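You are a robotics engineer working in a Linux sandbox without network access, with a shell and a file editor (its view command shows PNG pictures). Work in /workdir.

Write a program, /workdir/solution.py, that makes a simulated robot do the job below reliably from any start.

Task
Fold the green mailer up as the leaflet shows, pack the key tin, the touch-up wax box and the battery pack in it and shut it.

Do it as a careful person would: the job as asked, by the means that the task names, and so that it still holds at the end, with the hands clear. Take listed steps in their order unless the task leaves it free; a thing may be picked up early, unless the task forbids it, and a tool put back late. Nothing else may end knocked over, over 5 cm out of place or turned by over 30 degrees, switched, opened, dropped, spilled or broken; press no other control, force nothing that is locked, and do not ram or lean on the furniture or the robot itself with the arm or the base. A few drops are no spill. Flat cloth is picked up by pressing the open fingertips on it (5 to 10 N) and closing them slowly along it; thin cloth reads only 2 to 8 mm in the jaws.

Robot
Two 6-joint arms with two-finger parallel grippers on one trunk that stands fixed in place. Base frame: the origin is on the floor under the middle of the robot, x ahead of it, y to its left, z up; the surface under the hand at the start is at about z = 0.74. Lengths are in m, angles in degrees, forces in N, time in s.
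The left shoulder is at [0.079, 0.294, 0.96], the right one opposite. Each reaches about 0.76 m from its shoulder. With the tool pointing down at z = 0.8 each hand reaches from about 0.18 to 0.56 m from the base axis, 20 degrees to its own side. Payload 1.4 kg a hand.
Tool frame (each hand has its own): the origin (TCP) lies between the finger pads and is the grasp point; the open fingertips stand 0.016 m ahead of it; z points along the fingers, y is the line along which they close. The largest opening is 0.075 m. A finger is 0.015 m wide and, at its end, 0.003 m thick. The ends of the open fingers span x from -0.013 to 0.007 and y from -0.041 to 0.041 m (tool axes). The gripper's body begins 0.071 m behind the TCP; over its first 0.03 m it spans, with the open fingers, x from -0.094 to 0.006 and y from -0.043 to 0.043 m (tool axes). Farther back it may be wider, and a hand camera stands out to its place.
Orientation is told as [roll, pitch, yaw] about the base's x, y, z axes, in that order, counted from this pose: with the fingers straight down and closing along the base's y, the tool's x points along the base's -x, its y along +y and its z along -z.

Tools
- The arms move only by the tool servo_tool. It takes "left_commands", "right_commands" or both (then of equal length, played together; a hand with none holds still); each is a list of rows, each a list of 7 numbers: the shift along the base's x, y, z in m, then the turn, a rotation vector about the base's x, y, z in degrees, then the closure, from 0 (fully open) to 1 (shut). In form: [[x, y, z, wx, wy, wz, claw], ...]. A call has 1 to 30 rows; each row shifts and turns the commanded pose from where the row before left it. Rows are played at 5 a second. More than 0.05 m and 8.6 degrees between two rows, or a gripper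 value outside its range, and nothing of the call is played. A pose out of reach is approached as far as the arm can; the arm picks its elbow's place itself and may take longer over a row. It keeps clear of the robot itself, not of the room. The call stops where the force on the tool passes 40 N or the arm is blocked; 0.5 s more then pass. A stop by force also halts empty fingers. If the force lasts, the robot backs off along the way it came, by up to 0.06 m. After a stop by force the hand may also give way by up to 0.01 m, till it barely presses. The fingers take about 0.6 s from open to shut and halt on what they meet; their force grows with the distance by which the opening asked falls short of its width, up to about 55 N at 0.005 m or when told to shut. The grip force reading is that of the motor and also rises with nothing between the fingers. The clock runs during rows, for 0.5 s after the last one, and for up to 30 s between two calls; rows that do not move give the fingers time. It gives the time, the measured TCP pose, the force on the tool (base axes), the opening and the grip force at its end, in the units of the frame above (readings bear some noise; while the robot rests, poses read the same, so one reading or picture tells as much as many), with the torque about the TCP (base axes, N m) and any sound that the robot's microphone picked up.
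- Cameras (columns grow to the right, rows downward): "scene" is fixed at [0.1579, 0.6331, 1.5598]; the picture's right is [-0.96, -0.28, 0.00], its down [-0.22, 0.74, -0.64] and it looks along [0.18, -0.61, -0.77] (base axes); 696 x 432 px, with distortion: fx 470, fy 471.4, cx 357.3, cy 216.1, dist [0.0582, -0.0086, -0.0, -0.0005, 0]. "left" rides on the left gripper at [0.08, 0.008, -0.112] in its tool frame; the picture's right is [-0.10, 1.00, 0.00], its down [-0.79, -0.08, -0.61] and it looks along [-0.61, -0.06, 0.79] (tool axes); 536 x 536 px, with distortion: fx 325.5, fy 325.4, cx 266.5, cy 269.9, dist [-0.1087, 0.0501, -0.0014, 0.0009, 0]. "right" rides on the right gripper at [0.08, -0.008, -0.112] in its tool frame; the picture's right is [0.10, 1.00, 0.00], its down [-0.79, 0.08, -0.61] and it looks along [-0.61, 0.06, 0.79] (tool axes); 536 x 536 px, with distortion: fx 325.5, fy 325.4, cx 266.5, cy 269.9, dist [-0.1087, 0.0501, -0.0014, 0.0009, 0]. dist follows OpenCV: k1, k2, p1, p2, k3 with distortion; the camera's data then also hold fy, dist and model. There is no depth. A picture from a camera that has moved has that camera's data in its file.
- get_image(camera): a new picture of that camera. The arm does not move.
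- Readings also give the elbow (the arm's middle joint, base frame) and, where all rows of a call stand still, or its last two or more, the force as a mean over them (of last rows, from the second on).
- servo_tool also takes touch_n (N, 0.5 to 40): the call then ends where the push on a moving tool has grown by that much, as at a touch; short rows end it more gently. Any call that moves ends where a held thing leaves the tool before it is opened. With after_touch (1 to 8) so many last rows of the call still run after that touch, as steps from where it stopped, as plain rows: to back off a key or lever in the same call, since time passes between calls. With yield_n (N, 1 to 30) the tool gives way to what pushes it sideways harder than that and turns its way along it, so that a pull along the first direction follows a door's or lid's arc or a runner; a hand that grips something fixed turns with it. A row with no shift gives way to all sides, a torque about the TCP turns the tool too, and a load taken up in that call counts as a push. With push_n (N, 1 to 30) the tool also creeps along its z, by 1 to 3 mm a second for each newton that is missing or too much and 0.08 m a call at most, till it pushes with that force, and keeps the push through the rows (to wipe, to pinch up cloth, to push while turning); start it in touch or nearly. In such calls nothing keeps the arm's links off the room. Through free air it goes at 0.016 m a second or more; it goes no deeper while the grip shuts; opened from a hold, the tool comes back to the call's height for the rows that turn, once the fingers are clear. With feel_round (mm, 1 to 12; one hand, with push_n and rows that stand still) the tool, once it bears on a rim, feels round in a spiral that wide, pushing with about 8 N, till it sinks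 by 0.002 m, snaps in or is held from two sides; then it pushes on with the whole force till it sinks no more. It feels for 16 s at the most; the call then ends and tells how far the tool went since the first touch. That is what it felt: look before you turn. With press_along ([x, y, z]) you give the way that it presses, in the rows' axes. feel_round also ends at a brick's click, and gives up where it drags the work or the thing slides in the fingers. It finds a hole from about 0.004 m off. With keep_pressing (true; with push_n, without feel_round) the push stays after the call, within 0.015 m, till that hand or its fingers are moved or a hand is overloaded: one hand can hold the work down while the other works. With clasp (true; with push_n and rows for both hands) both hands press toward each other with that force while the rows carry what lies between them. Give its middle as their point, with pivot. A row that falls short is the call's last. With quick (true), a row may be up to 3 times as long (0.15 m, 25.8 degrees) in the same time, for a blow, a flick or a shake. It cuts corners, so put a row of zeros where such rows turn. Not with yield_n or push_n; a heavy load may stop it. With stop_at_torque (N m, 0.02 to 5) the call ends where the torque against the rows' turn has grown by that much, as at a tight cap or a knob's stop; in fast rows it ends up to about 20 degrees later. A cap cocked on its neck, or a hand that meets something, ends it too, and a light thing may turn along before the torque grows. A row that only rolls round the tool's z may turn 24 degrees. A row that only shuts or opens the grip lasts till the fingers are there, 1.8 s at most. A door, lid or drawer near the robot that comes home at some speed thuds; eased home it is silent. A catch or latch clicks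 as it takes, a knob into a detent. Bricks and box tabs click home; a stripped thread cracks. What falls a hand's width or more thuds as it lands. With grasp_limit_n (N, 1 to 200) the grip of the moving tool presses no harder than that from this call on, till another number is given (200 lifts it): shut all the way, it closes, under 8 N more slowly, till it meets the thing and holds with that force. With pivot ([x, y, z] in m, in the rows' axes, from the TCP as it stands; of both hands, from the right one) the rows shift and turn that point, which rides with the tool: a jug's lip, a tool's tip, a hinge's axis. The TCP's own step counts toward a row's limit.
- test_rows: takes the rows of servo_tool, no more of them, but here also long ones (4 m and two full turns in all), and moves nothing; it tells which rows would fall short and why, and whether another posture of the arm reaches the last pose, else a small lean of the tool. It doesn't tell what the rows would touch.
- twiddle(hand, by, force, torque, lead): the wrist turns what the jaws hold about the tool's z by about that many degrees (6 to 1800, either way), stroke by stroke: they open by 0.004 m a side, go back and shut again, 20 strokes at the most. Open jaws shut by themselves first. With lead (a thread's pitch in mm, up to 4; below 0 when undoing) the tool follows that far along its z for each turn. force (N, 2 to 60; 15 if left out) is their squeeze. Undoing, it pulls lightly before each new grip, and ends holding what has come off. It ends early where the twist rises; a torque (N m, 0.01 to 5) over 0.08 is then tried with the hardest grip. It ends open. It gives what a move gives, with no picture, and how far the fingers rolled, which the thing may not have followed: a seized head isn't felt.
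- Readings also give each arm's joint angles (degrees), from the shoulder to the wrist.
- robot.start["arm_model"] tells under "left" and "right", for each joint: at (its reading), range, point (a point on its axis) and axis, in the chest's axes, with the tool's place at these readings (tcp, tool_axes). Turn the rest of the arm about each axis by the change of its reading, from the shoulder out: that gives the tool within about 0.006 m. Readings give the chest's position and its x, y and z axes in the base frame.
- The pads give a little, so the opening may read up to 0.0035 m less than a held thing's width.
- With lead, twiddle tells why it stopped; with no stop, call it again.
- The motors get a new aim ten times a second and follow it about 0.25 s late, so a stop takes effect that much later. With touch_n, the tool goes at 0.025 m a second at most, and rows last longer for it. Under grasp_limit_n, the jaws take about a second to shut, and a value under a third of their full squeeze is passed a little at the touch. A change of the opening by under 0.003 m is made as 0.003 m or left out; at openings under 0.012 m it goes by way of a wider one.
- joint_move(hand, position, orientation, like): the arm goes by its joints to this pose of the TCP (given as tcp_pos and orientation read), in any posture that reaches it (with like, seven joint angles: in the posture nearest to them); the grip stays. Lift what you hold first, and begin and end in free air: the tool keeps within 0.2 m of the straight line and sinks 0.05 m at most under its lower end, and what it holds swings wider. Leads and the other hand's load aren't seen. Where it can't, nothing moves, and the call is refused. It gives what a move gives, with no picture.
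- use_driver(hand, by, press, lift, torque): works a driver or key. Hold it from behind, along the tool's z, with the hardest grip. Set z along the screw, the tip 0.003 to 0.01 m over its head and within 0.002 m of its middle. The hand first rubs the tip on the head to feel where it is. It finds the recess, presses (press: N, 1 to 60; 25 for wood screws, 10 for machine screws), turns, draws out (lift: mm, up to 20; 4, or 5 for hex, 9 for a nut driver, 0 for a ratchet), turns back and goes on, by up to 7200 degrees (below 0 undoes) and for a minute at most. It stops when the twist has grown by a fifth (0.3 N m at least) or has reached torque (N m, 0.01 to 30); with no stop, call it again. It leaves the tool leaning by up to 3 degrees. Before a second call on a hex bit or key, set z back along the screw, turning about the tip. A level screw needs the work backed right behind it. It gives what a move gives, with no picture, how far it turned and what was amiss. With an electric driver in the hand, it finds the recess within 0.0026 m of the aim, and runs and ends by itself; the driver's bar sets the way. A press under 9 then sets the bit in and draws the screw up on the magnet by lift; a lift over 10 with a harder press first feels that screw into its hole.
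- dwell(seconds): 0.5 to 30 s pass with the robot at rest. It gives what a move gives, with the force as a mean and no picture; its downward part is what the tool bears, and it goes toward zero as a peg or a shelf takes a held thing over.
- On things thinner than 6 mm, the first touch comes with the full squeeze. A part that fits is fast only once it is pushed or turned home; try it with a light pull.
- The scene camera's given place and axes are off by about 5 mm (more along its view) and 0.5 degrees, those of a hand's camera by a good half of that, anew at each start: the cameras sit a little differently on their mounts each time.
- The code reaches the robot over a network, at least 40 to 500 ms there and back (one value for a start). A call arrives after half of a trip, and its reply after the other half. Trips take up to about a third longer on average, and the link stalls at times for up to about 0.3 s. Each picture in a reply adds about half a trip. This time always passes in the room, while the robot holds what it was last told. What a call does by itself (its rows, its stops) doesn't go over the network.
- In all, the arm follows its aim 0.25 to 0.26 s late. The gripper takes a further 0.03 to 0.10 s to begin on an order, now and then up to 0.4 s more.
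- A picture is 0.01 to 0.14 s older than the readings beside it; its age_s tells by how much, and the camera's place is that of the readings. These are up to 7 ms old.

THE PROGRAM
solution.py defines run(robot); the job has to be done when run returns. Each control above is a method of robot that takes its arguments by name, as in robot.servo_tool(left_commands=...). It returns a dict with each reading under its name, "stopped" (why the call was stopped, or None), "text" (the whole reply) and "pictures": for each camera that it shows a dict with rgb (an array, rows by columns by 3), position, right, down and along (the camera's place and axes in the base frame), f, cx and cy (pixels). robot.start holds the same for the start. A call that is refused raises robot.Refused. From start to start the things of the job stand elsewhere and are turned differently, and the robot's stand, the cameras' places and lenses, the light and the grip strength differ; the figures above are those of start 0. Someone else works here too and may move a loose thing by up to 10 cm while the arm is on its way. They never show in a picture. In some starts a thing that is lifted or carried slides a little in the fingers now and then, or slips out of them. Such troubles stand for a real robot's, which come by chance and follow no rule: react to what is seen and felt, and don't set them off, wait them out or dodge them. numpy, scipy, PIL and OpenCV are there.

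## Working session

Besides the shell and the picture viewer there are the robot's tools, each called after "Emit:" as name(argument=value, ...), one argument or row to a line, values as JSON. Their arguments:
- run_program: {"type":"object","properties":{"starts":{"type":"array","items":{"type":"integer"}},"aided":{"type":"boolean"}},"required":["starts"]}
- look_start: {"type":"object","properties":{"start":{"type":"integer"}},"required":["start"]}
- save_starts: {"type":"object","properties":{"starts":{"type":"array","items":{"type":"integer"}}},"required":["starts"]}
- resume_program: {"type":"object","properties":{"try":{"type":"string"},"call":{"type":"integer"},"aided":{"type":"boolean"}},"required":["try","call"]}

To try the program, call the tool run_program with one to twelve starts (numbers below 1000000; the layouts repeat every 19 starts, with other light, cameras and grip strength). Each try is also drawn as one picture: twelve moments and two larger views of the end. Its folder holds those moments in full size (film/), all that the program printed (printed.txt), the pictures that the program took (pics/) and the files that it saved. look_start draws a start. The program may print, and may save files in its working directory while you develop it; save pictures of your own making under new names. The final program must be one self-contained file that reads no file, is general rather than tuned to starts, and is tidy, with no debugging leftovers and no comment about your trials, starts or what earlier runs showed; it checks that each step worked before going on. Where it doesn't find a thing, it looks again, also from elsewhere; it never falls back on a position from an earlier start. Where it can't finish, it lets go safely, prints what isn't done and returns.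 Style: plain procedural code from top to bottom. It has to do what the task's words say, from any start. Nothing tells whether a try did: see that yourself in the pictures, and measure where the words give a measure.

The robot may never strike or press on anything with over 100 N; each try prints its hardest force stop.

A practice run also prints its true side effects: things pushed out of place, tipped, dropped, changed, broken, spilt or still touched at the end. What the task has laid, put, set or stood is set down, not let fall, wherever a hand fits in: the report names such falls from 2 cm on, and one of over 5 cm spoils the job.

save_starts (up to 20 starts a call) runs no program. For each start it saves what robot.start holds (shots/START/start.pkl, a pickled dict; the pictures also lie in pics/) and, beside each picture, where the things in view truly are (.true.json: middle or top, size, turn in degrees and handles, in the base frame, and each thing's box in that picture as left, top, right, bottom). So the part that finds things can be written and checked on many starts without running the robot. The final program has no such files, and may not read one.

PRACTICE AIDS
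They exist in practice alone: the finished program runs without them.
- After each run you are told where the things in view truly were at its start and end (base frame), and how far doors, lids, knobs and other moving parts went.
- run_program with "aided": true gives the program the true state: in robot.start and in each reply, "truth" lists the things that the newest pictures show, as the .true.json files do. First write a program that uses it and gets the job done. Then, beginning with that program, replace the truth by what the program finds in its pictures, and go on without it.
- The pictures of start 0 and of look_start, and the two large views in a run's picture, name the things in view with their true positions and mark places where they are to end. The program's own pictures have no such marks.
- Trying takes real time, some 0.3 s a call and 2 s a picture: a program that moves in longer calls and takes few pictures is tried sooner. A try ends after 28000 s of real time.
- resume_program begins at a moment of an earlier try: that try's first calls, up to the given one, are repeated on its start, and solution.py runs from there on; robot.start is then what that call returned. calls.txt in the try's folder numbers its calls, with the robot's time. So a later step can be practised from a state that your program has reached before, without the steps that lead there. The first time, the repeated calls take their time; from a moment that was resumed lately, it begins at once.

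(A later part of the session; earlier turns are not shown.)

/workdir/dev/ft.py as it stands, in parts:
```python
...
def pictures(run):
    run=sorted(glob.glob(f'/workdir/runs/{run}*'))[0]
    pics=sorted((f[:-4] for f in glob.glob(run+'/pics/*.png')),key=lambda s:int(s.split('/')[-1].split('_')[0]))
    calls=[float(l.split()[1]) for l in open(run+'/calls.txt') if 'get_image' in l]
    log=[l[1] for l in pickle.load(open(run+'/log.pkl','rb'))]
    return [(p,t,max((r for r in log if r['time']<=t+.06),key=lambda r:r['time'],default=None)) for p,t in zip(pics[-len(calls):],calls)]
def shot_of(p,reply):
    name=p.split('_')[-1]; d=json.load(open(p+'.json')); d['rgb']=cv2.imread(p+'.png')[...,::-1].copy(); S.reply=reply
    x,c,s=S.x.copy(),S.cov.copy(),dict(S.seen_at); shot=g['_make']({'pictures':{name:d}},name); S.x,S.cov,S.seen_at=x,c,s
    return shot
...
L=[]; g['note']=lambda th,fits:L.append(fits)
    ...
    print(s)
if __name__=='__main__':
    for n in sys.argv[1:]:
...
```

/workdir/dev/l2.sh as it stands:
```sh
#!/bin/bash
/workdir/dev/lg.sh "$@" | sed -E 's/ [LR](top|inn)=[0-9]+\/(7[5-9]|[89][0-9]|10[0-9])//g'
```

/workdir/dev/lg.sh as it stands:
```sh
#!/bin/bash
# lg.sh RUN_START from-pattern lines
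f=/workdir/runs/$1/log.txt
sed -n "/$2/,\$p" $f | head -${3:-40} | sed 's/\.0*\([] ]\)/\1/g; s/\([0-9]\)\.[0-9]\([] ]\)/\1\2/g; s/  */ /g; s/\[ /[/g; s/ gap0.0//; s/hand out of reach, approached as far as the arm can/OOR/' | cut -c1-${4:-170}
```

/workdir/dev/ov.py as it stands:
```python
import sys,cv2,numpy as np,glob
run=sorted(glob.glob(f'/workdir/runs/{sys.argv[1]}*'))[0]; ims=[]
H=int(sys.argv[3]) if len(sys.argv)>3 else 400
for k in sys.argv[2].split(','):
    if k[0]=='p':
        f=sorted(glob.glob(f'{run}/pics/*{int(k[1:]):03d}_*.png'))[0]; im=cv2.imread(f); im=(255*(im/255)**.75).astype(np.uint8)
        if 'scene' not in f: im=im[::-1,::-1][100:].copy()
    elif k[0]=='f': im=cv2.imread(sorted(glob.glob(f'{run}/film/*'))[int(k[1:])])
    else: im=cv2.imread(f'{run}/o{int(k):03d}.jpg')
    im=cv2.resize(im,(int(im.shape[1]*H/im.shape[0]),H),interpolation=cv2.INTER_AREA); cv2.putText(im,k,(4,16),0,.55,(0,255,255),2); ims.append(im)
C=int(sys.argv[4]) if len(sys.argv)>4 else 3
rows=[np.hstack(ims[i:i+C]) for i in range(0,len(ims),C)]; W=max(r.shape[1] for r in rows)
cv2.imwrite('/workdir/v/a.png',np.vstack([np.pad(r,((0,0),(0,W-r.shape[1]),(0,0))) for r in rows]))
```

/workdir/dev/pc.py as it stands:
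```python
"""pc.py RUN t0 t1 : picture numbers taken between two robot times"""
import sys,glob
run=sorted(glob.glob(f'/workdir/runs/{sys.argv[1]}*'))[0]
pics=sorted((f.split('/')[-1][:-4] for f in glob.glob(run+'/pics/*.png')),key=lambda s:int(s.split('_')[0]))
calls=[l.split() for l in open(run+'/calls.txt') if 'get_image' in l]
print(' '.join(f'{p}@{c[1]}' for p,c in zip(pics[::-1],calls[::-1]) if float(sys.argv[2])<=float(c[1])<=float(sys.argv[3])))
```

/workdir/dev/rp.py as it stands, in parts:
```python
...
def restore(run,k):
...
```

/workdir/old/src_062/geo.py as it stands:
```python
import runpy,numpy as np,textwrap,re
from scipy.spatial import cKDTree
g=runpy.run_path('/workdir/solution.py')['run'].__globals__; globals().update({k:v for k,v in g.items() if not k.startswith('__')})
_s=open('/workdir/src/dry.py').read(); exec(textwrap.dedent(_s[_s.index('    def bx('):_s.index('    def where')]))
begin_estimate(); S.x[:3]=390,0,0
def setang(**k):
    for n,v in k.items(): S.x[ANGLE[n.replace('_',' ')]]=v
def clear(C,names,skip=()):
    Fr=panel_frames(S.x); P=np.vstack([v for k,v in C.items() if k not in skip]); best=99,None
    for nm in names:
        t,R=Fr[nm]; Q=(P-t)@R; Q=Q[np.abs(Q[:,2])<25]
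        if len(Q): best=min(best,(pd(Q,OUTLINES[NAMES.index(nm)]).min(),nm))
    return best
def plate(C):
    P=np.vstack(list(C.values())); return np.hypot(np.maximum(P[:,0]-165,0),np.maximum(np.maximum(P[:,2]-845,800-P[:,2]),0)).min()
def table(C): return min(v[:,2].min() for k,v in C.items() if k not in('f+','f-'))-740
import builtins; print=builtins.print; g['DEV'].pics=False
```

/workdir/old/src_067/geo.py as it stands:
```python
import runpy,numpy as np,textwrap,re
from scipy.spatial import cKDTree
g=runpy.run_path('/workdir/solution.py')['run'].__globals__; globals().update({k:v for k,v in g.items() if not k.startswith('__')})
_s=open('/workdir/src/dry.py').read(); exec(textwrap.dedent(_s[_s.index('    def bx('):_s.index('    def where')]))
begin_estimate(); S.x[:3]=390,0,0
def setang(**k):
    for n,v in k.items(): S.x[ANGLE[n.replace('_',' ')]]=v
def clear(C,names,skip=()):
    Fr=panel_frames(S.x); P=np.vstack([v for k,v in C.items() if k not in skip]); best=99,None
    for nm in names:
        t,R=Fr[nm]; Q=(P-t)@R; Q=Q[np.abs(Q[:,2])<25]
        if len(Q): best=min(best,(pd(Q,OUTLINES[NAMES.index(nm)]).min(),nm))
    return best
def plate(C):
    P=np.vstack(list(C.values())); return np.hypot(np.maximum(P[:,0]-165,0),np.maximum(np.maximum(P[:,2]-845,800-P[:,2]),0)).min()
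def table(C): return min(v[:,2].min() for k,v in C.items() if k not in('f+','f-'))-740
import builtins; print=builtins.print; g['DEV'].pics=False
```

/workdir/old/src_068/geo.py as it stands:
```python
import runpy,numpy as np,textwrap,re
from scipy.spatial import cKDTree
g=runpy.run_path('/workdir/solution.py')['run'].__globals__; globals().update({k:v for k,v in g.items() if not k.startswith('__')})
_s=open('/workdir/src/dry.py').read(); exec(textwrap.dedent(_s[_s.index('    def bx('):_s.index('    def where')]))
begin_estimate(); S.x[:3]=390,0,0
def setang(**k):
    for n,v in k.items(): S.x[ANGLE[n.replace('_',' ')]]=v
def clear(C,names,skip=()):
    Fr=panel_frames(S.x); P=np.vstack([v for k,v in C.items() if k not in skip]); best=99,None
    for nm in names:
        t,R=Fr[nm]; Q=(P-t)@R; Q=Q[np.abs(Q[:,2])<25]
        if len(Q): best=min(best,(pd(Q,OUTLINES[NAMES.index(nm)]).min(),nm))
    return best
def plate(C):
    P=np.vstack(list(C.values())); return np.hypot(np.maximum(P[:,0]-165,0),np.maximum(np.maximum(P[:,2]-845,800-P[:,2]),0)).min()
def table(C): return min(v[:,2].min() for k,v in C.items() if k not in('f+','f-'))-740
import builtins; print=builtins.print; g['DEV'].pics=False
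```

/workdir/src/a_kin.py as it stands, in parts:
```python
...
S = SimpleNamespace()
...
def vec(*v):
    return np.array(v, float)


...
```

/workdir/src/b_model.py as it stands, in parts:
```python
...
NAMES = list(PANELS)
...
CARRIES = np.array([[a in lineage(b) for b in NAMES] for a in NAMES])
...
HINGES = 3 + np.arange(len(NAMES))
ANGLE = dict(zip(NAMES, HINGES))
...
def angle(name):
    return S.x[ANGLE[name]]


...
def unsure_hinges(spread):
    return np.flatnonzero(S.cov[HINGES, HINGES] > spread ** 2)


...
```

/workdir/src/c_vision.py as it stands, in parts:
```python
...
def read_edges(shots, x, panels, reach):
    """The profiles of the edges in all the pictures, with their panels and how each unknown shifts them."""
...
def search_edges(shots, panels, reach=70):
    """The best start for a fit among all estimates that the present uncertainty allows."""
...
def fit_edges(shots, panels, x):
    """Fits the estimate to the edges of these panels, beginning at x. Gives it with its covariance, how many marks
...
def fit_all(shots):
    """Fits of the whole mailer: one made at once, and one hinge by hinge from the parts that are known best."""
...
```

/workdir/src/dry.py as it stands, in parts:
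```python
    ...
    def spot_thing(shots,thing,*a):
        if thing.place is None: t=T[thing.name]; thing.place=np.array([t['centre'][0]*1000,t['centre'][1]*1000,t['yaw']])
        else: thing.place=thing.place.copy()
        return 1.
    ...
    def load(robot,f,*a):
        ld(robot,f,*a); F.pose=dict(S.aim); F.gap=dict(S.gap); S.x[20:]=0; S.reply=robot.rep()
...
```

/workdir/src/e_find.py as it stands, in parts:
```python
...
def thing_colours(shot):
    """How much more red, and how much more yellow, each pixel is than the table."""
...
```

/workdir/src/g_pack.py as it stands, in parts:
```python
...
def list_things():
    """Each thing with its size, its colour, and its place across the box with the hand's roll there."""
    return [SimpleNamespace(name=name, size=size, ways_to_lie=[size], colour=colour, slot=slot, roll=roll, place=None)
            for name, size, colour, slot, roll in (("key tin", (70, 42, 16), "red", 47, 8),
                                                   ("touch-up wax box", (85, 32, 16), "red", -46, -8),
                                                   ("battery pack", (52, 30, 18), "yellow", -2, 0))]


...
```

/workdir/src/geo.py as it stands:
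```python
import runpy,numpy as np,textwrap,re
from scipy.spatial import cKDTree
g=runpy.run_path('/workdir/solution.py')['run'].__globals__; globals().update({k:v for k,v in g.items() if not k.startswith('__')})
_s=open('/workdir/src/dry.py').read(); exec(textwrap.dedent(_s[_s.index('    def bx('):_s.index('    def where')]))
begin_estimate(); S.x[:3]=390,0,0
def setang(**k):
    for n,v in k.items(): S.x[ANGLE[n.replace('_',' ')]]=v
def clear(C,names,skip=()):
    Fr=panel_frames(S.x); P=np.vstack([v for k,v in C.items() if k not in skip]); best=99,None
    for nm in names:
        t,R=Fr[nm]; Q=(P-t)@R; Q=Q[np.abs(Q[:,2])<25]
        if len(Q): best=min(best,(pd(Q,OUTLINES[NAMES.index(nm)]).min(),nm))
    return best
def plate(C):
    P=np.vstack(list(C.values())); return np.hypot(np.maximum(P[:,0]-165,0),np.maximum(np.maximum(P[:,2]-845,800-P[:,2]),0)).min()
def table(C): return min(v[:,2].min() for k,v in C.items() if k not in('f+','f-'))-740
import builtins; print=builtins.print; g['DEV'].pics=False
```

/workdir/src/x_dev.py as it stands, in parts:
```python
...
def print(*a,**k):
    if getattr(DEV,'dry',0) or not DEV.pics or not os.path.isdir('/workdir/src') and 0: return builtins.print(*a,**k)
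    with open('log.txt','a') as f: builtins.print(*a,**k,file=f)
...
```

```bash
cd /workdir; dev/l2.sh 073_start146 "DONE making room" 110 190
```

```text
== DONE making room for the blank t 96 call 70
 #22 l t103 75/94 d[2 3 -2] box[408 52 -7] T[418 44 -8] 
 l t106 aim[7 -96 -22] at[13 -114 -0 ] F[2 -1 13]
 #23 r t109 48/57 d[1 0 1] box[408 53 -7] T[418 44 -8] 
 r t111 aim[0 -234 -4 ] at[-0 -236 1] F[-2 -1 12] gap46.0
 r t113 aim[0 -204 -1 ] at[-1 -232 1] F[-1 -11 12] gap46.7
 r t117 aim[0 -167 58] at[-1 -190 57] F[-0 -7 8] gap46.5
 TRUE Rinn=58 Rtop=8 x=418 y=44 yaw=-8
 #24 lrlr t125 1061/1183 d[-1 -1 -1] box[408 54 -7] T[418 44 -8] Rinn=28/26
== DONE bending the right side's end up t 124 call 89
 #25 r t132 72/91 d[6 -3 -3] box[401 57 -7] T[418 44 -8] 
 r t135 aim[5 86 -32] at[12 114 0] F[0 -2 16]
 #26 l t139 51/59 d[-5 0 1] box[405 56 -7] T[418 45 -8] 
 l t140 aim[0 234 -4 ] at[-0 235 -0] F[-6 -0 8] gap46.0
 l t142 aim[-0 204 -1 ] at[-0 224 0 ] F[4 7 5] gap46.5
 l t147 aim[0 167 58] at[-0 183 60] F[5 5 5] gap46.2
 TRUE Linn=62 Ltop=11
 #27 lrlr t154 1009/1170 d[0 1 0] box[405 55 -7] T[418 44 -8] Linn=30/28
== DONE bending the left side's end up t 154 call 108
 #28 l t158 173/199 d[1 0 0] box[405 55 -7] T[418 44 -8] 
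 l t170 aim[-9 173 91] at[-12 171 90] F[3 1 -1] gap2.0
 TRUE back=-3 Linn=48 Lout=6 Ltop=9 Rinn=26 x=381 y=40 yaw=-5 tilt=17
 r t178 aim[128 -68 140] at[129 -69 137] F[6 0 -3]
 TRUE lid=-2 x=376 y=44
 #29 l t185 45/90 d[34 17 0] box[361 44 -2] T[368 35 -4] Linn=32/28
 l t188 aim[-109 45 -7] at[-90 33 2] F[-1 -0 21]
 TRUE back=-0 Linn=28 Lout=0 Ltop=4 lid=0 x=367 y=35 tilt=0
 r t192 aim[-34 -68 235] at[-35 -69 236] F[1 0 -4]
 TRUE Rtop=1
 TRUE 
 l t202 aim[-58 69 -19] at[-23 48 0] F[-2 1 22]
 111 r t206 aim[16 -60 116] at[17 -61 116] F[4 2 -4]
 TRUE 
 #30 l t210 28/95 d[12 -12 1] box[359 56 -2] T[367 35 -4] front=35/0 back=51/-0 Linn=32/28 Rwin=10/1
 #31 l t214 49/117 d[0 8 1] box[359 50 -2] T[367 35 -4] back=54/-0 Linn=32/28 Rwin=10/1
 l t226 aim[24 193 -2] at[19 161 24] F[-1 4 30] gap2.2
 TRUE Linn=59 Ltop=-0 x=365 y=12
 -177 r t233 aim[-3 -90 -4] at[-7 -89 3] F[1 -5 16]
 TRUE 
 -176 r t234 aim[-7 -98 -10] at[-8 -90 2 ] F[-1 -7 22]
 TRUE 
 #32 lrlr t252 548/1015 d[3 28 0] box[355 21 -2] T[365 12 -4] front=1 back=77 Lbe=-13/0 Linn=31 Rbe=-12/0
== DONE raising the back wall t 251 call 157
 #33 r t268 67/126 d[0 -2 0] box[355 21 -2] T[365 12 -4] back=77/0 lid=11/0 Lbe=-13/0 Rbe=-12/0 Rwin=7/1
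 r t271 aim[-17 -93 -25] at[16 -62 -2] F[-3 -3 25]
 !! 273 None {'left OOR': "row 9 (row 9: the arm would meet the robot's body; short by 0.012 m and 4 degrees)"}
 #34 l t274 58/65 d[1 0 0] box[355 22 -2] T[365 12 -4] back=77/0 lid=11/-0 Rbe=-12/0 Rwin=7/1
 !! 275 None {'left OOR': "row 3 (row 3: the arm would meet the robot's body; short by 0.012 m and 0 degrees)"}
 12 l t276 aim[-131 39 21] at[-131 39 21] F[1 1 3] gap30.0
 TRUE Ltop=1
 #35 lrlr t287 484/971 d[1 -1 -1] box[354 22 -2] T[365 11 -3] front=2/-0 back=76/-0 Lfe=-0 Lbe=-11/0 Rfe=0 Rbe=-13/0
 #36 r t298 67/154 d[0 -2 -1] box[354 22 -2] T[365 11 -3] back=76/-0 lid=11/-0 Lbe=-10/0 Rbe=-13/0 Rwin=8/1
 r t301 aim[-17 -93 -25] at[16 -62 -4] F[-4 -2 28]
 !! 303 None {'left OOR': "row 9 (row 9: the arm would meet the robot's body; short by 0.011 m and 4 degrees)"}
 #37 l t304 63/64 d[1 0 0] box[354 22 -2] T[365 11 -3] back=76/0 lid=11/0 Rbe=-13/0 Rwin=8/1
 !! 306 None {'left OOR': "row 3 (row 3: the arm would meet the robot's body; short by 0.01 m and 0 degrees)"}
 11 l t306 aim[-131 42 21] at[-131 42 21] F[0 1 3] gap29.7
 TRUE yaw=-3
 #38 lrlr t317 545/956 d[1 1 0] box[354 21 -2] T[365 11 -3] front=2/0 back=76/-0 Lfe=-1 Lbe=-8/0 Rfe=1 Rbe=-14/0
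 #39 r t329 66/148 d[-1 -1 -1] box[354 21 -2] T[365 11 -3] back=76/-0 lid=11/0 Lbe=-8/0 Rbe=-14/0 Rwin=9/1
 r t332 aim[-17 -93 -25] at[17 -62 -1] F[-3 -1 24]
 !! 334 None {'left OOR': "row 9 (row 9: the arm would meet the robot's body; short by 0.012 m and 4 degrees)"}
 #40 l t336 61/64 d[0 0 0] box[353 21 -3] T[365 11 -3] back=76/0 lid=11/-0 Rbe=-14/0 Rwin=9/1
 !! 336 None {'left OOR': "row 2 (row 2: the arm would meet the robot's body; short by 0.003 m and 0 degrees)"}
 16 l t337 aim[-131 41 27] at[-131 41 27] F[-0 1 2] gap30.0
 TRUE 
 #41 lrlr t348 559/950 d[1 0 0] box[353 20 -2] T[364 10 -4] front=1 back=76/0 Lfe=-1 Lbe=-7/0 Rfe=1 Rbe=-13/0
 #42 r t360 67/151 d[0 -2 0] box[353 20 -2] T[364 10 -4] back=76/0 lid=11/-0 Lbe=-7/0 Rbe=-13/0 Rwin=10/1
 r t363 aim[-17 -93 -25] at[15 -62 -4] F[-4 -3 29]
 !! 365 None {'left OOR': "row 9 (row 9: the arm would meet the robot's body; short by 0.012 m and 5 degrees)"}
 #43 l t366 61/64 d[0 0 -1] box[353 20 -3] T[364 10 -4] back=76/0 lid=11/0 Rbe=-13/0 Rwin=10/1
 !! 368 None {'left OOR': "row 3 (row 3: the arm would meet the robot's body; short by 0.011 m and 0 degrees)"}
 12 l t368 aim[-132 41 23] at[-132 41 23] F[0 1 3] gap30.0
 TRUE y=10
 #44 lrlr t379 494/951 d[1 -1 -1] box[353 21 -2] T[364 10 -4] front=2/0 back=76/0 Lfe=-0 Lbe=-7/0 Rfe=-0 Rbe=-13/0
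 #45 r t390 66/147 d[0 -1 0] box[353 21 -2] T[364 10 -4] back=76/0 lid=12/0 Lbe=-7/0 Rbe=-14/0 Rwin=10/1
 r t394 aim[-17 -93 -25] at[13 -61 -3] F[-3 -2 26]
 !! 396 None {'left OOR': "row 9 (row 9: the arm would meet the robot's body; short by 0.012 m and 5 degrees)"}
 #46 l t397 61/65 d[1 0 -1] box[352 21 -2] T[364 10 -4] back=76/0 lid=12/-0 Rbe=-14/0 Rwin=10/1
 !! 398 None {'left OOR': "row 3 (row 3: the arm would meet the robot's body; short by 0.011 m and 0 degrees)"}
 12 l t399 aim[-130 41 22] at[-130 41 22] F[0 1 2] gap30.0
 TRUE 
 #47 lrlr t410 509/946 d[1 0 0] box[352 20 -2] T[363 9 -4] front=2/0 Lfe=-0 Lbe=-6/0 Rfe=1 Rbe=-13/0
Not done: raising the front wall, and what comes after it.
```

```bash
cd /workdir; python3 dev/pc.py 073_start146 160 215; cat dev/rp.py; head -60 runs/073_start146/log.txt | cut -c1-160 | tail -42
```

```text
162_left@214.6 160_left@210.2 157_scene@205.9 153_scene@198.6 150_scene@192.6 148_scene@187.8 147_left@187.7 145_left@184.8 142_scene@178.4 138_left@170.4
"""replay helpers"""
import sys; sys.path.insert(0,'/workdir/src')
from geo import *
import pickle,glob
def restore(run,k):
    run=sorted(glob.glob(f"/workdir/runs/{run}*"))[0]
    x0,c0,seen,reply,sh,unsure,truth=pickle.load(open(f'{run}/o{k:03d}.pkl','rb'))
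    if len(x0)==61: x0=np.insert(x0,3,0); c0=np.insert(np.insert(c0,3,0,0),3,0,1)
    S.reply=reply; shots=[]
    for name,lens,q,gap in sh:
        S.x,S.cov,S.seen_at=x0.copy(),c0.copy(),dict(seen)
        s=g['_make']({'pictures':{name:lens}},name); s.q,s.gap=q,gap; S.x,S.cov,S.seen_at=x0.copy(),c0.copy(),dict(seen); s.clear=clear_view(s); shots.append(s)
    T={TN[n[13:]]:t['now'] for n,t in truth.items() if n[13:] in TN and 'now' in t}; m=truth.get('green mailer')
    return shots,unsure,T,(np.array([m['centre'][0]*1000,m['centre'][1]*1000,m['yaw']+90]) if m else None)
def report(tag,q,T,m,lim=3.5):
    print(tag,f'q{q:.2f} {S.found.sum():.0f}/{S.shown.sum():.0f}',np.round(S.x[:3]-m).astype(int) if m is not None else '',' '.join(f'{short(n)}={angle(n):.0f}/{v:.0f}' for n,v in T.items() if abs(angle(n)-v)>lim))
def show(shots,f='/workdir/v/a.png',scale=1.5):
    ims=[overlay(s,scale) for s in shots]; H=max(i.shape[0] for i in ims)
    cv2.imwrite(f,np.hstack([np.pad(i,((0,H-i.shape[0]),(0,0),(0,0))) for i in ims])[...,::-1])
    key [ 616 -192   63] 0.51 0.50 [701 202 -72]
    bat [ 512 -211   75] 0.97 [ 516 -231   73]
    tou [ 625 -225  -15] 0.55 0.90 [ 633 -235  163]
    tou [ 625 -225  -15] 0.55 0.90 [ 633 -235  163]
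    bat [ 509 -224   73] 1.00 [ 516 -231   73]
 #14 l t50 155/210 d[ 0 -2  2] box[464  70 -34] T[474 61 -35] 
   l t53 aim[-44.2  77.4  -2.2] at[-41.4  78.7   2.5] F[5. 2. 9.] gap0.0
 #15 r t56 136/171 d[ 1 -1  1] box[464  70 -34] T[474 61 -35] 
   r t59 aim[-37.9 -93.8  -5.7] at[-40.4 -82.5   3.5] F[ 1.  1. 11.] gap0.0
   l t61 aim[-62.4  82.3   0.6] at[-41.   80.6   3.2] F[7. 0. 8.] gap0.0
   r t61 aim[ -51.8 -104.6   -5.7] at[-43.4 -79.5   3.3] F[-3.  2. 10.] gap0.0
   l t62 aim[-61.4  81.7   0.6] at[-42.4  80.2   3. ] F[2. 2. 9.] gap0.0
   r t62 aim[ -48.4 -105.    -5.7] at[-43.4 -80.6   3.5] F[-2.  3. 10.] gap0.0
 #16 lr t65 492/536 d[-33 -21  -2] box[412  58 -12] T[425 50 -13] 
    key [690 214 -71] 0.97 0.61 [701 202 -72]
    key [690 214 -71] 0.97 0.61 [701 202 -72]
    tou [ 625 -222  -16] 0.62 0.88 [ 633 -235  163]
    tou [ 625 -222  -16] 0.62 0.88 [ 633 -235  163]
    key [685 216 -70] 1.00 0.66 [701 202 -72]
    key [ 612 -208   16] 0.52 0.50 [701 202 -72]
    bat [ 509 -215   74] 0.98 [ 516 -231   73]
    tou [ 624 -224  -16] 0.55 0.90 [ 633 -235  163]
    tou [ 624 -224  -16] 0.55 0.90 [ 633 -235  163]
    bat [ 508 -222   73] 1.00 [ 516 -231   73]
 #17 s t72 103/119 d[ 4  2 -1] box[416  60 -13] T[425 50 -13] 
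 #18 l t75 151/207 d[3 3 0] box[415  58 -13] T[425 50 -13] 
   l t78 aim[-43.7  80.6   0.2] at[-42.7  80.2   2.6] F[ 4. -1.  5.] gap0.0
 #19 r t80 142/165 d[2 0 1] box[414  58 -13] T[425 50 -13] 
   r t84 aim[-38.8 -89.1  -3.5] at[-40.5 -82.4   4.5] F[-0.  0. 10.] gap0.0
   l t86 aim[-59.8  78.3   0.6] at[-43.1  79.4   2.3] F[6. 0. 8.] gap0.0
   r t86 aim[ -37.5 -101.6   -6.2] at[-44.4 -81.3   4.3] F[-5.  2. 10.] gap0.0
   l t86 aim[-56.8  78.8   0.6] at[-43.6  79.4   2.5] F[-1.  2.  6.] gap0.0
   r t86 aim[ -33.1 -100.3   -6.4] at[-43.8 -81.5   4.9] F[-2.  4.  9.] gap0.0
 #20 lr t90 500/534 d[-19 -10  -1] box[406  52  -7] T[418 44 -8] 
    key [690 214 -71] 0.97 0.60 [701 202 -72]
    key [689 214 -71] 0.97 0.60 [701 202 -72]
    tou [ 623 -222  -18] 0.79 0.89 [ 633 -235  163]
    key [685 216 -69] 1.00 0.66 [701 202 -72]
    key [ 611 -206   18] 0.54 0.52 [701 202 -72]
    bat [ 508 -216 -105] 0.98 [ 516 -231   73]
    tou [ 625 -224  -16] 0.55 0.89 [ 633 -235  163]
    tou [ 624 -224  -16] 0.54 0.89 [ 633 -235  163]
```

```bash
cd /workdir; python3 dev/ov.py 073_start146 p138,p142,29,p148,p150,30 330 3
```

```text
(no output)
```

View /workdir/v/a.png

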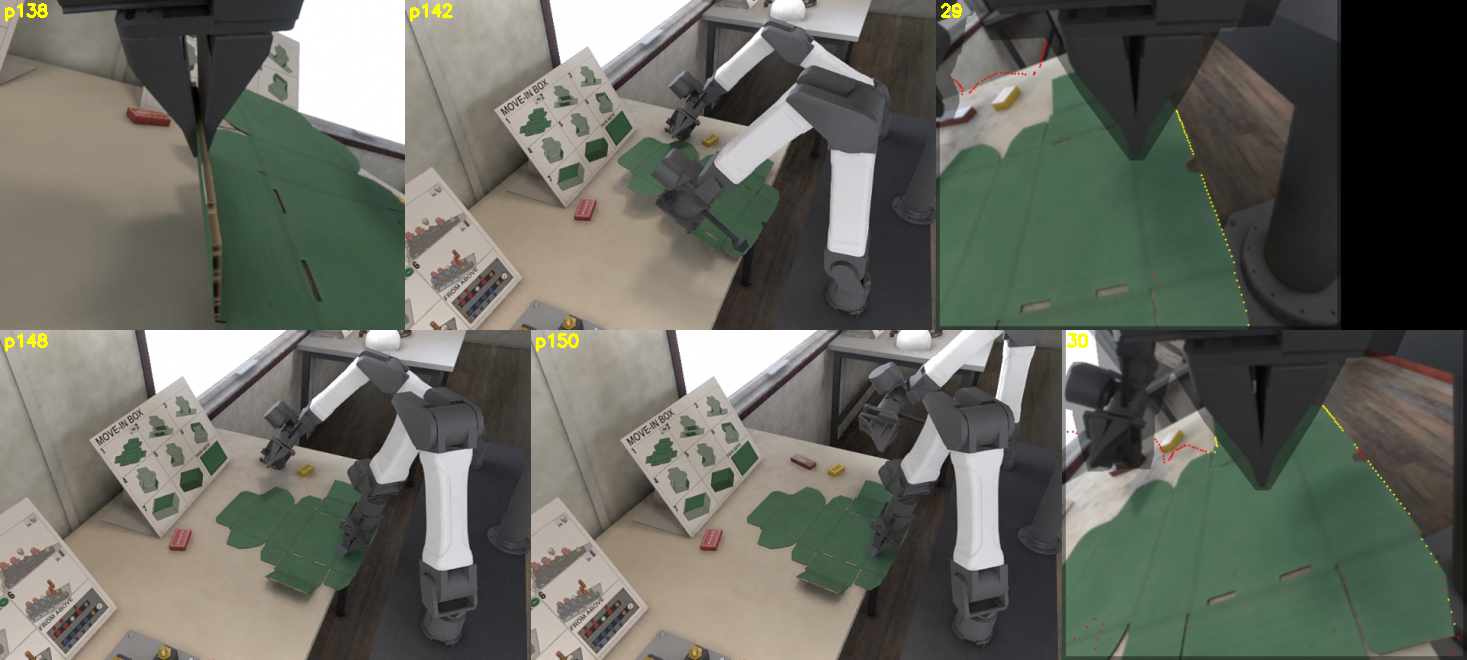

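```bash
cd /workdir; python3 - <<'E'
import sys; sys.path.insert(0,'/workdir/dev')
from rp import *
for r in sorted(glob.glob('runs/073_*'))+sorted(glob.glob('runs/068_*')):
    f=sorted(glob.glob(r+'/c*.pkl'),key=lambda s:int(s.split('/c')[-1][:-4]))
    if not f: continue
    d=pickle.load(open(f[0],'rb')); n=int(r.split('start')[1]); print(r,n%19,d['table'],d['x'][:3].round())
E
python3 - <<'E'
import json,glob
for n in range(19):
    for f in glob.glob(f'/workdir/shots/{n}/pics/*scene.true.json'):
        for t in json.load(open(f))['things']:
            if 'table' in t['name'] or 'bench' in t['name'] or 'desk' in t['name']: print(n,t)
E
grep -h "TRUE.*tilt=[123][0-9]" runs/073_*/log.txt | cut -c1-140
```

```text
runs/073_start116 2 namespace(near=np.float64(160.0), right=np.float64(-388.0), left=np.float64(516.0)) [285.  18.   1.]
runs/073_start118 4 namespace(near=np.float64(168.0), right=np.float64(-372.0), left=np.float64(444.0)) [300.   6.   4.]
runs/073_start121 7 namespace(near=np.float64(176.0), right=np.float64(-428.0), left=np.float64(500.0)) [308.   6.   2.]
runs/073_start124 10 namespace(near=np.float64(152.0), right=np.float64(-372.0), left=np.float64(428.0)) [302.  10.   4.]
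runs/073_start132 18 namespace(near=np.float64(176.0), right=np.float64(-316.0), left=np.float64(516.0)) [298.  59.  -1.]
runs/073_start133 0 namespace(near=np.float64(152.0), right=np.float64(-276.0), left=np.float64(516.0)) [302.  55.   1.]
runs/073_start136 3 namespace(near=np.float64(184.0), right=np.float64(-332.0), left=np.float64(468.0)) [326.  11.   3.]
runs/073_start138 5 namespace(near=np.float64(184.0), right=np.float64(-380.0), left=np.float64(460.0)) [335.  10.   2.]
runs/073_start142 9 namespace(near=np.float64(184.0), right=np.float64(-428.0), left=np.float64(412.0)) [358.   7.  -5.]
runs/073_start146 13 namespace(near=np.float64(272.0), right=np.float64(-364.0), left=np.float64(492.0)) [408.  53.  -7.]
runs/073_start147 14 namespace(near=np.float64(240.0), right=np.float64(-276.0), left=np.float64(516.0)) [401.  63.   2.]
runs/073_start149 16 namespace(near=np.float64(184.0), right=np.float64(-404.0), left=np.float64(436.0)) [309.   3.  -2.]
runs/068_start115 1 namespace(near=np.float64(272.0), right=np.float64(-388.0), left=np.float64(516.0)) [399.   8.   1.]
runs/068_start120 6 namespace(near=np.float64(256.0), right=np.float64(-324.0), left=np.float64(516.0)) [430.  36.   2.]
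runs/068_start122 8 namespace(near=np.float64(176.0), right=np.float64(-324.0), left=np.float64(508.0)) [338.  53.   3.]
runs/068_start125 11 namespace(near=np.float64(168.0), right=np.float64(-332.0), left=np.float64(492.0)) [304.  10.   8.]
runs/068_start126 12 namespace(near=np.float64(224.0), right=np.float64(-388.0), left=np.float64(460.0)) [401.  13.   4.]
runs/068_start129 15 namespace(near=np.float64(288.0), right=np.float64(-372.0), left=np.float64(516.0)) [429.  35.  -8.]
runs/068_start131 17 namespace(near=np.float64(192.0), right=np.float64(-332.0), left=np.float64(516.0)) [298.  45. -10.]
runs/068_start132 18 namespace(near=np.float64(176.0), right=np.float64(-316.0), left=np.float64(516.0)) [294.  61.  -4.]
  TRUE  front=4 Linn=56 Rinn=28 Rtop=2 x=384 y=29 yaw=5 tilt=31
  TRUE  back=7 front=37 Linn=32 Lout=1 Ltop=3 lid=2 Rwin=10 x=390 y=33 yaw=5 tilt=38
  TRUE  back=1 front=38 Rwin=2 x=384 y=29 tilt=38
  TRUE  Linn=56 Ltop=7 Rinn=30 Rtop=2 x=370 y=5 yaw=0 tilt=27
  TRUE  back=6 front=37 Linn=31 Lout=1 Ltop=1 Rwin=10 x=378 y=17 yaw=3 tilt=38
  TRUE  back=1 front=38 lid=1 Rwin=4 x=377 y=19 tilt=37
  TRUE  Linn=56 Ltop=7 Rinn=29 Rtop=1 x=361 y=11 tilt=25
  TRUE  back=7 front=35 Linn=31 Lout=2 Ltop=1 lid=2 Rwin=11 x=369 y=23 yaw=2 tilt=35
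  TRUE  back=1 front=37 lid=1 Rwin=2 x=364 yaw=0 tilt=36
  TRUE  front=4 Linn=54 Lout=3 Ltop=8 Rinn=32 Rtop=1 x=375 yaw=0 tilt=24
  TRUE  Lfe=2 Linn=58 Lout=9 Ltop=10 Rwin=4 x=379 y=21 yaw=-2 tilt=26
  TRUE  back=6 front=36 Linn=29 Lout=1 Ltop=1 lid=2 Rwin=10 x=382 y=24 yaw=4 tilt=37
  TRUE  back=1 front=38 Rwin=2 x=379 y=25 tilt=37
  TRUE  front=3 Linn=55 Lout=3 Ltop=8 Rinn=32 Rtop=1 x=364 y=38 tilt=25
  TRUE  back=7 front=35 Linn=29 Lout=2 Ltop=1 lid=2 Rwin=12 x=368 yaw=0 tilt=35
  TRUE  back=1 front=38 lid=1 Rwin=2 x=362 tilt=37
  TRUE  front=5 Linn=58 Ltop=7 Rinn=32 x=387 y=48 yaw=3 tilt=30
  TRUE  back=7 front=37 Linn=34 Lout=2 Ltop=2 lid=2 Rwin=11 x=390 y=52 yaw=2 tilt=37
  TRUE  back=1 front=38 lid=1 Rwin=3 x=389 y=54 tilt=37
  TRUE  Linn=54 Lout=4 Ltop=8 Rinn=27 Rtop=1 x=366 y=24 yaw=0 tilt=23
  TRUE  back=2 Linn=57 Lout=10 Ltop=10 Rwin=5 x=369 y=34 tilt=25
  TRUE  back=6 front=36 Linn=28 Lout=1 Ltop=1 lid=2 Rwin=10 x=372 y=36 yaw=6 tilt=36
  TRUE  back=1 front=38 Rwin=2 x=369 y=38 yaw=4 tilt=37
  TRUE  front=2 Linn=51 Lout=7 Ltop=7 Rinn=29 Rtop=1 x=359 y=18 yaw=-3 tilt=18
  TRUE  back=3 Linn=59 Lout=9 Ltop=9 lid=2 Rwin=3 x=355 y=24 yaw=-7 tilt=22
  TRUE  back=9 front=28 Lout=1 Ltop=1 lid=5 Rwin=5 y=18 tilt=28
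  TRUE  back=1 front=36 Linn=30 lid=2 Rwin=2 x=349 y=19 tilt=35
  TRUE  Linn=51 Lout=6 Rinn=25 Rtop=1 x=354 y=15 tilt=17
  TRUE  back=4 Linn=55 Lout=14 Ltop=10 lid=3 Rwin=3 x=349 y=22 yaw=-9 tilt=21
  TRUE  back=9 front=28 Lout=5 Ltop=2 lid=5 Rwin=6 x=352 y=16 tilt=28
  TRUE  back=1 front=37 Linn=27 lid=1 Rwin=2 x=345 y=20 yaw=-9 tilt=34
  TRUE  back=-3 Linn=48 Lout=6 Ltop=9 Rinn=26 x=381 y=40 yaw=-5 tilt=17
  TRUE  Linn=57 Rinn=28 Rtop=1 x=384 y=53 tilt=26
  TRUE  Lfe=2 Linn=61 Lout=6 Ltop=8 Rwin=3 x=388 y=60 yaw=0 tilt=28
  TRUE  back=6 front=38 Linn=32 Lout=0 Ltop=1 Rwin=9 x=393 y=64 yaw=5 tilt=39
  TRUE  back=1 front=38 lid=1 Rwin=2 x=391 y=64 tilt=37
  TRUE  Linn=54 Lout=3 Ltop=9 Rinn=29 Rtop=1 x=369 y=1 tilt=23
  TRUE  Lfe=2 Linn=58 Lout=9 Ltop=11 Rwin=4 x=374 y=13 tilt=25
  TRUE  back=7 front=34 Linn=29 Lout=2 Ltop=2 lid=2 Rwin=12 x=377 yaw=2 tilt=35
  TRUE  back=1 front=39 lid=1 Rwin=2 x=371 yaw=0 tilt=38
```

```bash
cd /workdir; cat > /tmp/r1.py <<'E'
import sys; sys.path.insert(0,'/workdir/dev')
from rp import *
shots,unsure,T,m=restore('073_start146',32)
print(unsure,S.x[:3],m,{n:round(angle(n)) for n in NAMES},np.sqrt(np.diag(S.cov))[:20].round(1))
x0,c0=S.x.copy(),S.cov.copy()
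for f in fit_all(shots): print(f.merit,f.found.sum(),f.shown.sum(),f.x[:3].round(),f.x[HINGES].round())
x=S.x.copy(); un=unsure_hinges(3); print([NAMES[i] for i in un])
sure=~CARRIES[un].any(0); f=fit_edges(shots,sure,search_edges(shots,sure)); print(f.found.sum(),f.shown.sum(),f.x[:3]); x=f.x
i=ANGLE['back']; k=list(un).index(NAMES.index('back')); panels=~CARRIES[un[k+1:]].any(0); carried=panels&CARRIES[NAMES.index('back')]
print([n for n,c in zip(NAMES,carried) if c])
for a in range(-10,110,6):
    x[i]=a; e=read_edges(shots,x,carried,2)[0].max(1); print(a,len(e),round((e-.35).sum(),1),end=' | ')
E
python3 /tmp/r1.py
```

```text
['front', 'back', 'left inner'] [358.66  50.47  -2.36] [365.  12.  -4.] {'base': 0, 'front': 32, 'back': 80, 'lid': 4, 'flap': -1, 'left front ear': 0, 'left back ear': -12, 'left outer': 0, 'left top': 2, 'left inner': 32, 'left wing': 1, 'right front ear': 0, 'right back ear': -12, 'right outer': 0, 'right top': 1, 'right inner': 27, 'right wing': 3} [ 8.8  8.8  3.2  0.  40.2 40.4  6.3  2.1  2.1  5.4  2.1  2.8 40.2  2.1  2.2  5.4  2.1  3.5  3.4  4.5]
281.557838467424 548.0 1015 [355.  21.  -2.] [  0.   1.  77.  11.  -1.   0. -13.  -0.   2.  31.   0.   2. -12.  -1.   1.  28.   7.]
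-18.420819058244398 232.0 975 [355.  42.  -3.] [  0.   3.  75.  10.  -1.   0. -11.   0.   2.  57.   1.  -0. -17.  -4.   0.  27.   4.]
['front', 'back', 'lid', 'left back ear', 'left inner', 'right back ear', 'right top', 'right inner', 'right wing']
20.0 133 [355.96  50.51  -2.04]
['back']
-10 0 0.0 | -4 0 0.0 | 2 0 0.0 | 8 0 0.0 | 14 0 0.0 | 20 0 0.0 | 26 0 0.0 | 32 3 -1.0 | 38 2 -0.7 | 44 2 -0.7 | 50 2 -0.7 | 56 6 -2.1 | 62 9 -3.1 | 68 10 -3.4 | 74 6 -1.1 | 80 7 -1.5 | 86 8 -2.8 | 92 8 -2.8 | 98 8 -2.8 | 104 4 -1.4 | 
```

```bash
cd /workdir; python3 dev/ov.py 073_start149 p421,p430,p427,p436 400 4; dev/l2.sh 073_start118 "#13" 75 150 | grep -v "^ #" | head -90
```

```text
 tou [563 -233 -22] 0.56 0.92 [561 -239 -22]
 tou [562 -233 -22] 0.56 0.92 [561 -239 -22]
 bat [558 -100 -51] 0.55 [558 -108 126]
 key [387 268 -6] 1 0.69 [389 256 -6]
 tou [561 -219 -22] 0.62 0.87 [561 -239 -22]
 tou [561 -219 -21] 0.62 0.87 [561 -239 -22]
 bat [531 -48 -61] 0.55 [558 -108 126]
 tou [563 -236 -21] 0.51 0.92 [561 -239 -22]
 tou [563 -236 -22] 0.51 0.92 [561 -239 -22]
 bat [558 -107 -54] 1 [558 -108 126]
 key [387 267 -8] 1 0.74 [389 256 -6]
 l t54 aim[210 272 6] at[212 271 8] F[-3 1 2]
making room for the blank: the key tin is not held
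 key [431 225 -7] 1 0.70 1 0.80 [433 220 -9]
 tou [562 -232 -22] 0.54 0.91 0.73 0.93 [561 -239 -22]
 tou [562 -233 -22] 0.54 0.91 0.72 0.93 [561 -239 -22]
 bat [558 -100 -55] 0.56 [558 -108 126]
 key [431 232 -7] 1 0.65 0.60 0.63 [433 220 -9]
 tou [561 -221 -23] 0.60 0.66 0.40 0.88 [561 -239 -22]
 tou [561 -221 -23] 0.60 0.66 0.35 0.88 [561 -239 -22]
 bat [532 -49 -61] 0.55 [558 -108 126]
 key [550 -241 -22] 0.52 0.97 0.85 0.92 [433 220 -9]
 key [550 -241 -22] 0.51 0.97 0.85 0.92 [433 220 -9]
 key [448 158 -106] 0.57 0.86 0.45 0.57 [433 220 -9]
 bat [558 -108 -55] 1 [558 -108 126]
 key [431 229 -8] 1 0.57 0.90 0.75 [433 220 -9]
 l t74 aim[243 224 6] at[245 225 8] F[-1 0 2] gap41.1
 key [506 232 0] 1 0.57 0.78 0.75 [508 223 -1]
 key [506 232 0] 1 0.57 0.78 0.75 [508 223 -1]
 bat [532 -63 -53] 0.57 [558 -108 126]
 bat [559 -100 -51] 0.54 [558 -108 126]
 bat [531 -62 -49] 0.58 [558 -108 126]
 bat [559 -99 -52] 0.54 [558 -108 126]
 bat [531 -63 -49] 0.58 [558 -108 126]
 bat [559 -99 -51] 0.54 [558 -108 126]
making room for the blank: the battery pack can't be gripped where it lies
 !! 97 None {'right OOR': 'row 6 (row 6: joint 4 at its end (1 is at the shoulder); short by 0.009 m and 0 degrees)'}
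 key [506 229 0] 0.99 0.65 0.98 0.61 [508 223 -1]
 tou [563 -234 -22] 0.55 0.90 0.73 0.91 [561 -239 -22]
 tou [563 -234 -22] 0.55 0.90 0.68 0.91 [561 -239 -22]
 bat [559 -100 -51] 0.56 [558 -108 126]
 key [507 234 0] 1 0.62 0.81 0.68 [508 223 -1]
 tou [562 -222 -23] 0.65 0.70 0.39 0.90 [561 -239 -22]
 tou [562 -222 -23] 0.65 0.70 0.38 0.90 [561 -239 -22]
 bat [532 -50 -61] 0.53 [558 -108 126]
 key [550 -239 -22] 0.52 0.97 0.85 0.91 [508 223 -1]
 key [550 -239 -22] 0.52 0.97 0.85 0.91 [508 223 -1]
 key [506 217 -2] 0.96 0.68 0.44 0.69 [508 223 -1]
 bat [559 -107 -52] 1 [558 -108 126]
 bat [530 -64 -49] 0.50 [558 -108 126]
 bat [560 -101 -52] 0.53 [558 -108 126]
 bat [531 -64 -52] 0.57 [558 -108 126]
 bat [559 -100 -51] 0.54 [558 -108 126]
 bat [531 -63 -50] 0.59 [558 -108 126]
 bat [558 -101 -53] 0.54 [558 -108 126]
making room for the blank: the battery pack can't be gripped where it lies
 !! 121 None {'right OOR': 'row 7 (row 7: joint 4 at its end (1 is at the shoulder); short by 0.019 m and 0 degrees)'}
 key [506 228 -1] 0.99 0.64 0.98 0.61 [508 223 -1]
 tou [562 -234 -22] 0.53 0.91 0.73 0.92 [561 -239 -22]
 tou [562 -234 -22] 0.53 0.91 0.72 0.92 [561 -239 -22]
 bat [559 -100 -52] 0.56 [558 -108 126]
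 key [506 234 -1] 1 0.62 0.82 0.70 [508 223 -1]
 tou [561 -220 -23] 0.62 0.66 0.39 0.88 [561 -239 -22]
 tou [561 -220 -23] 0.62 0.66 0.37 0.88 [561 -239 -22]
 bat [531 -49 -61] 0.54 [558 -108 126]
 key [551 -239 -22] 0.52 0.97 0.85 0.91 [508 223 -1]
 key [551 -239 -21] 0.52 0.97 0.85 0.91 [508 223 -1]
 key [506 217 -2] 0.96 0.68 0.44 0.70 [508 223 -1]
 bat [559 -107 -54] 1 [558 -108 126]
 bat [531 -63 -52] 0.57 [558 -108 126]
 bat [558 -100 -53] 0.54 [558 -108 126]
```

View /workdir/v/a.png

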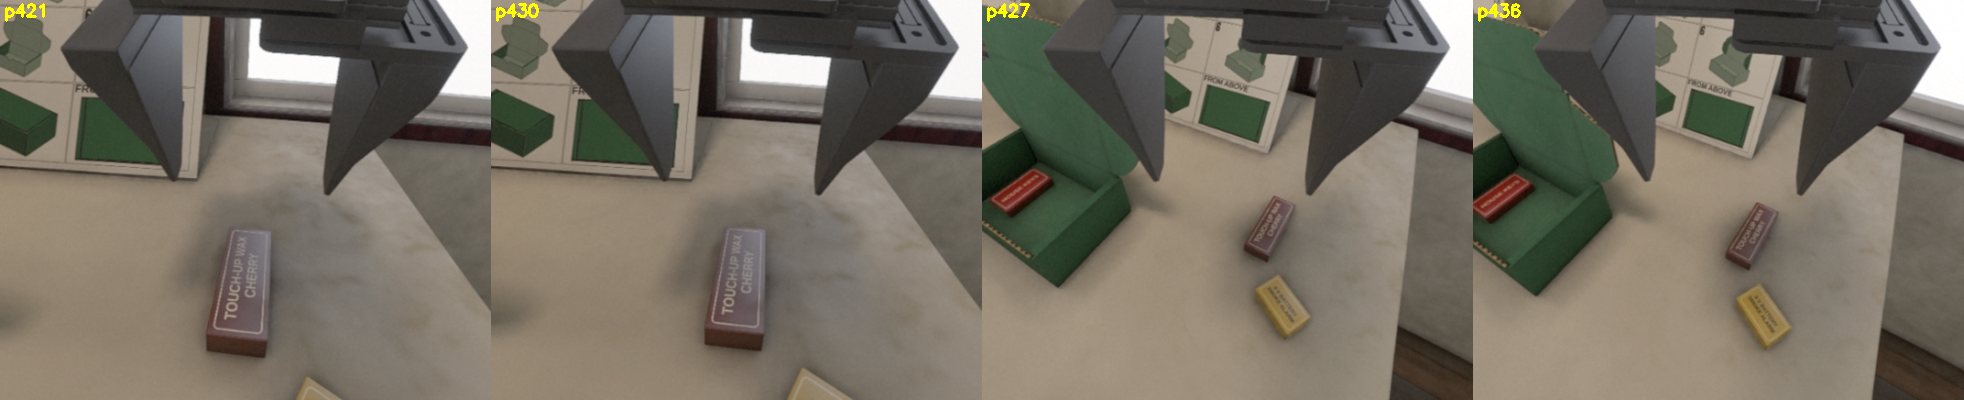

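```bash
cd /workdir; python3 dev/pc.py 073_start118 78 95; cat > /tmp/r2.py <<'E'
import sys; sys.path.insert(0,'/workdir/dev')
from ft import *
def get(run,k,num):
    shots,*_=restore(run,k); g['_track'](shots,.33)
    p,t,r=[p for p in pictures(run) if int(p[0].split('/')[-1].split('_')[0])==num][0]
    return shot_of(p,r)
if __name__=='__main__':
  ims=[]
  for run,k,num,ti,mid in (('073_start149',54,421,1,(547,-250)),('073_start149',54,427,1,(547,-250)),('073_start118',13,int(sys.argv[1]),2,(558,-107)),('073_start118',13,int(sys.argv[2]),2,(558,-107))):
    s=get(run,k,num); S.things=list_things(); th=S.things[ti]; L.clear()
    print(spot_thing(s,th,vec(*mid),130,.2),th.place,[[(f[0].round(),round(f[1],2)) for f in fits] for fits in L])
    c=thing_colours(s)[th.colour]
    ims.append(np.vstack([np.clip(s.rgb,0,255).astype(np.uint8)[::-1,::-1][100:],np.repeat((255*c*(.5+.5*s.clear))[::-1,::-1,None],3,2).astype(np.uint8)[100:]]))
  cv2.imwrite('/workdir/v/a.png',cv2.resize(np.hstack(ims),None,fx=.8,fy=.8,interpolation=cv2.INTER_AREA)[...,::-1])
E
```

```text
080_right@92.8 077_right@91.3 075_right@89.8 073_right@88.2 071_right@86.8 068_right@85.3 066_left@81.4
```

```bash
cd /workdir; python3 /tmp/r2.py 68 71 2>&1 | sed 's/array//g; s/np.float64//g' | cut -c1-400
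```

```text
0.9326867756744226 [ 546.79 -247.5     1.14] [[(([ 541., -244.,    3.]), (0.59)), (([ 547., -247.,    1.]), (0.93))]]
0.9535796853403251 [ 545.4  -249.3     0.44] [[(([ 542., -248.,   10.]), (0.58)), (([ 545., -250.,    0.]), (0.95))], [(([ 540., -254.,   -2.]), (0.56)), (([ 545., -249.,    0.]), (0.95))]]
0.5657092200385201 [531.68 -62.74 -52.88] [[(([532., -63., -53.]), (0.57))]]
0.5362559983429189 [ 558.57 -100.16  -52.23] [[(([ 559., -100.,  -52.]), (0.54))]]
```

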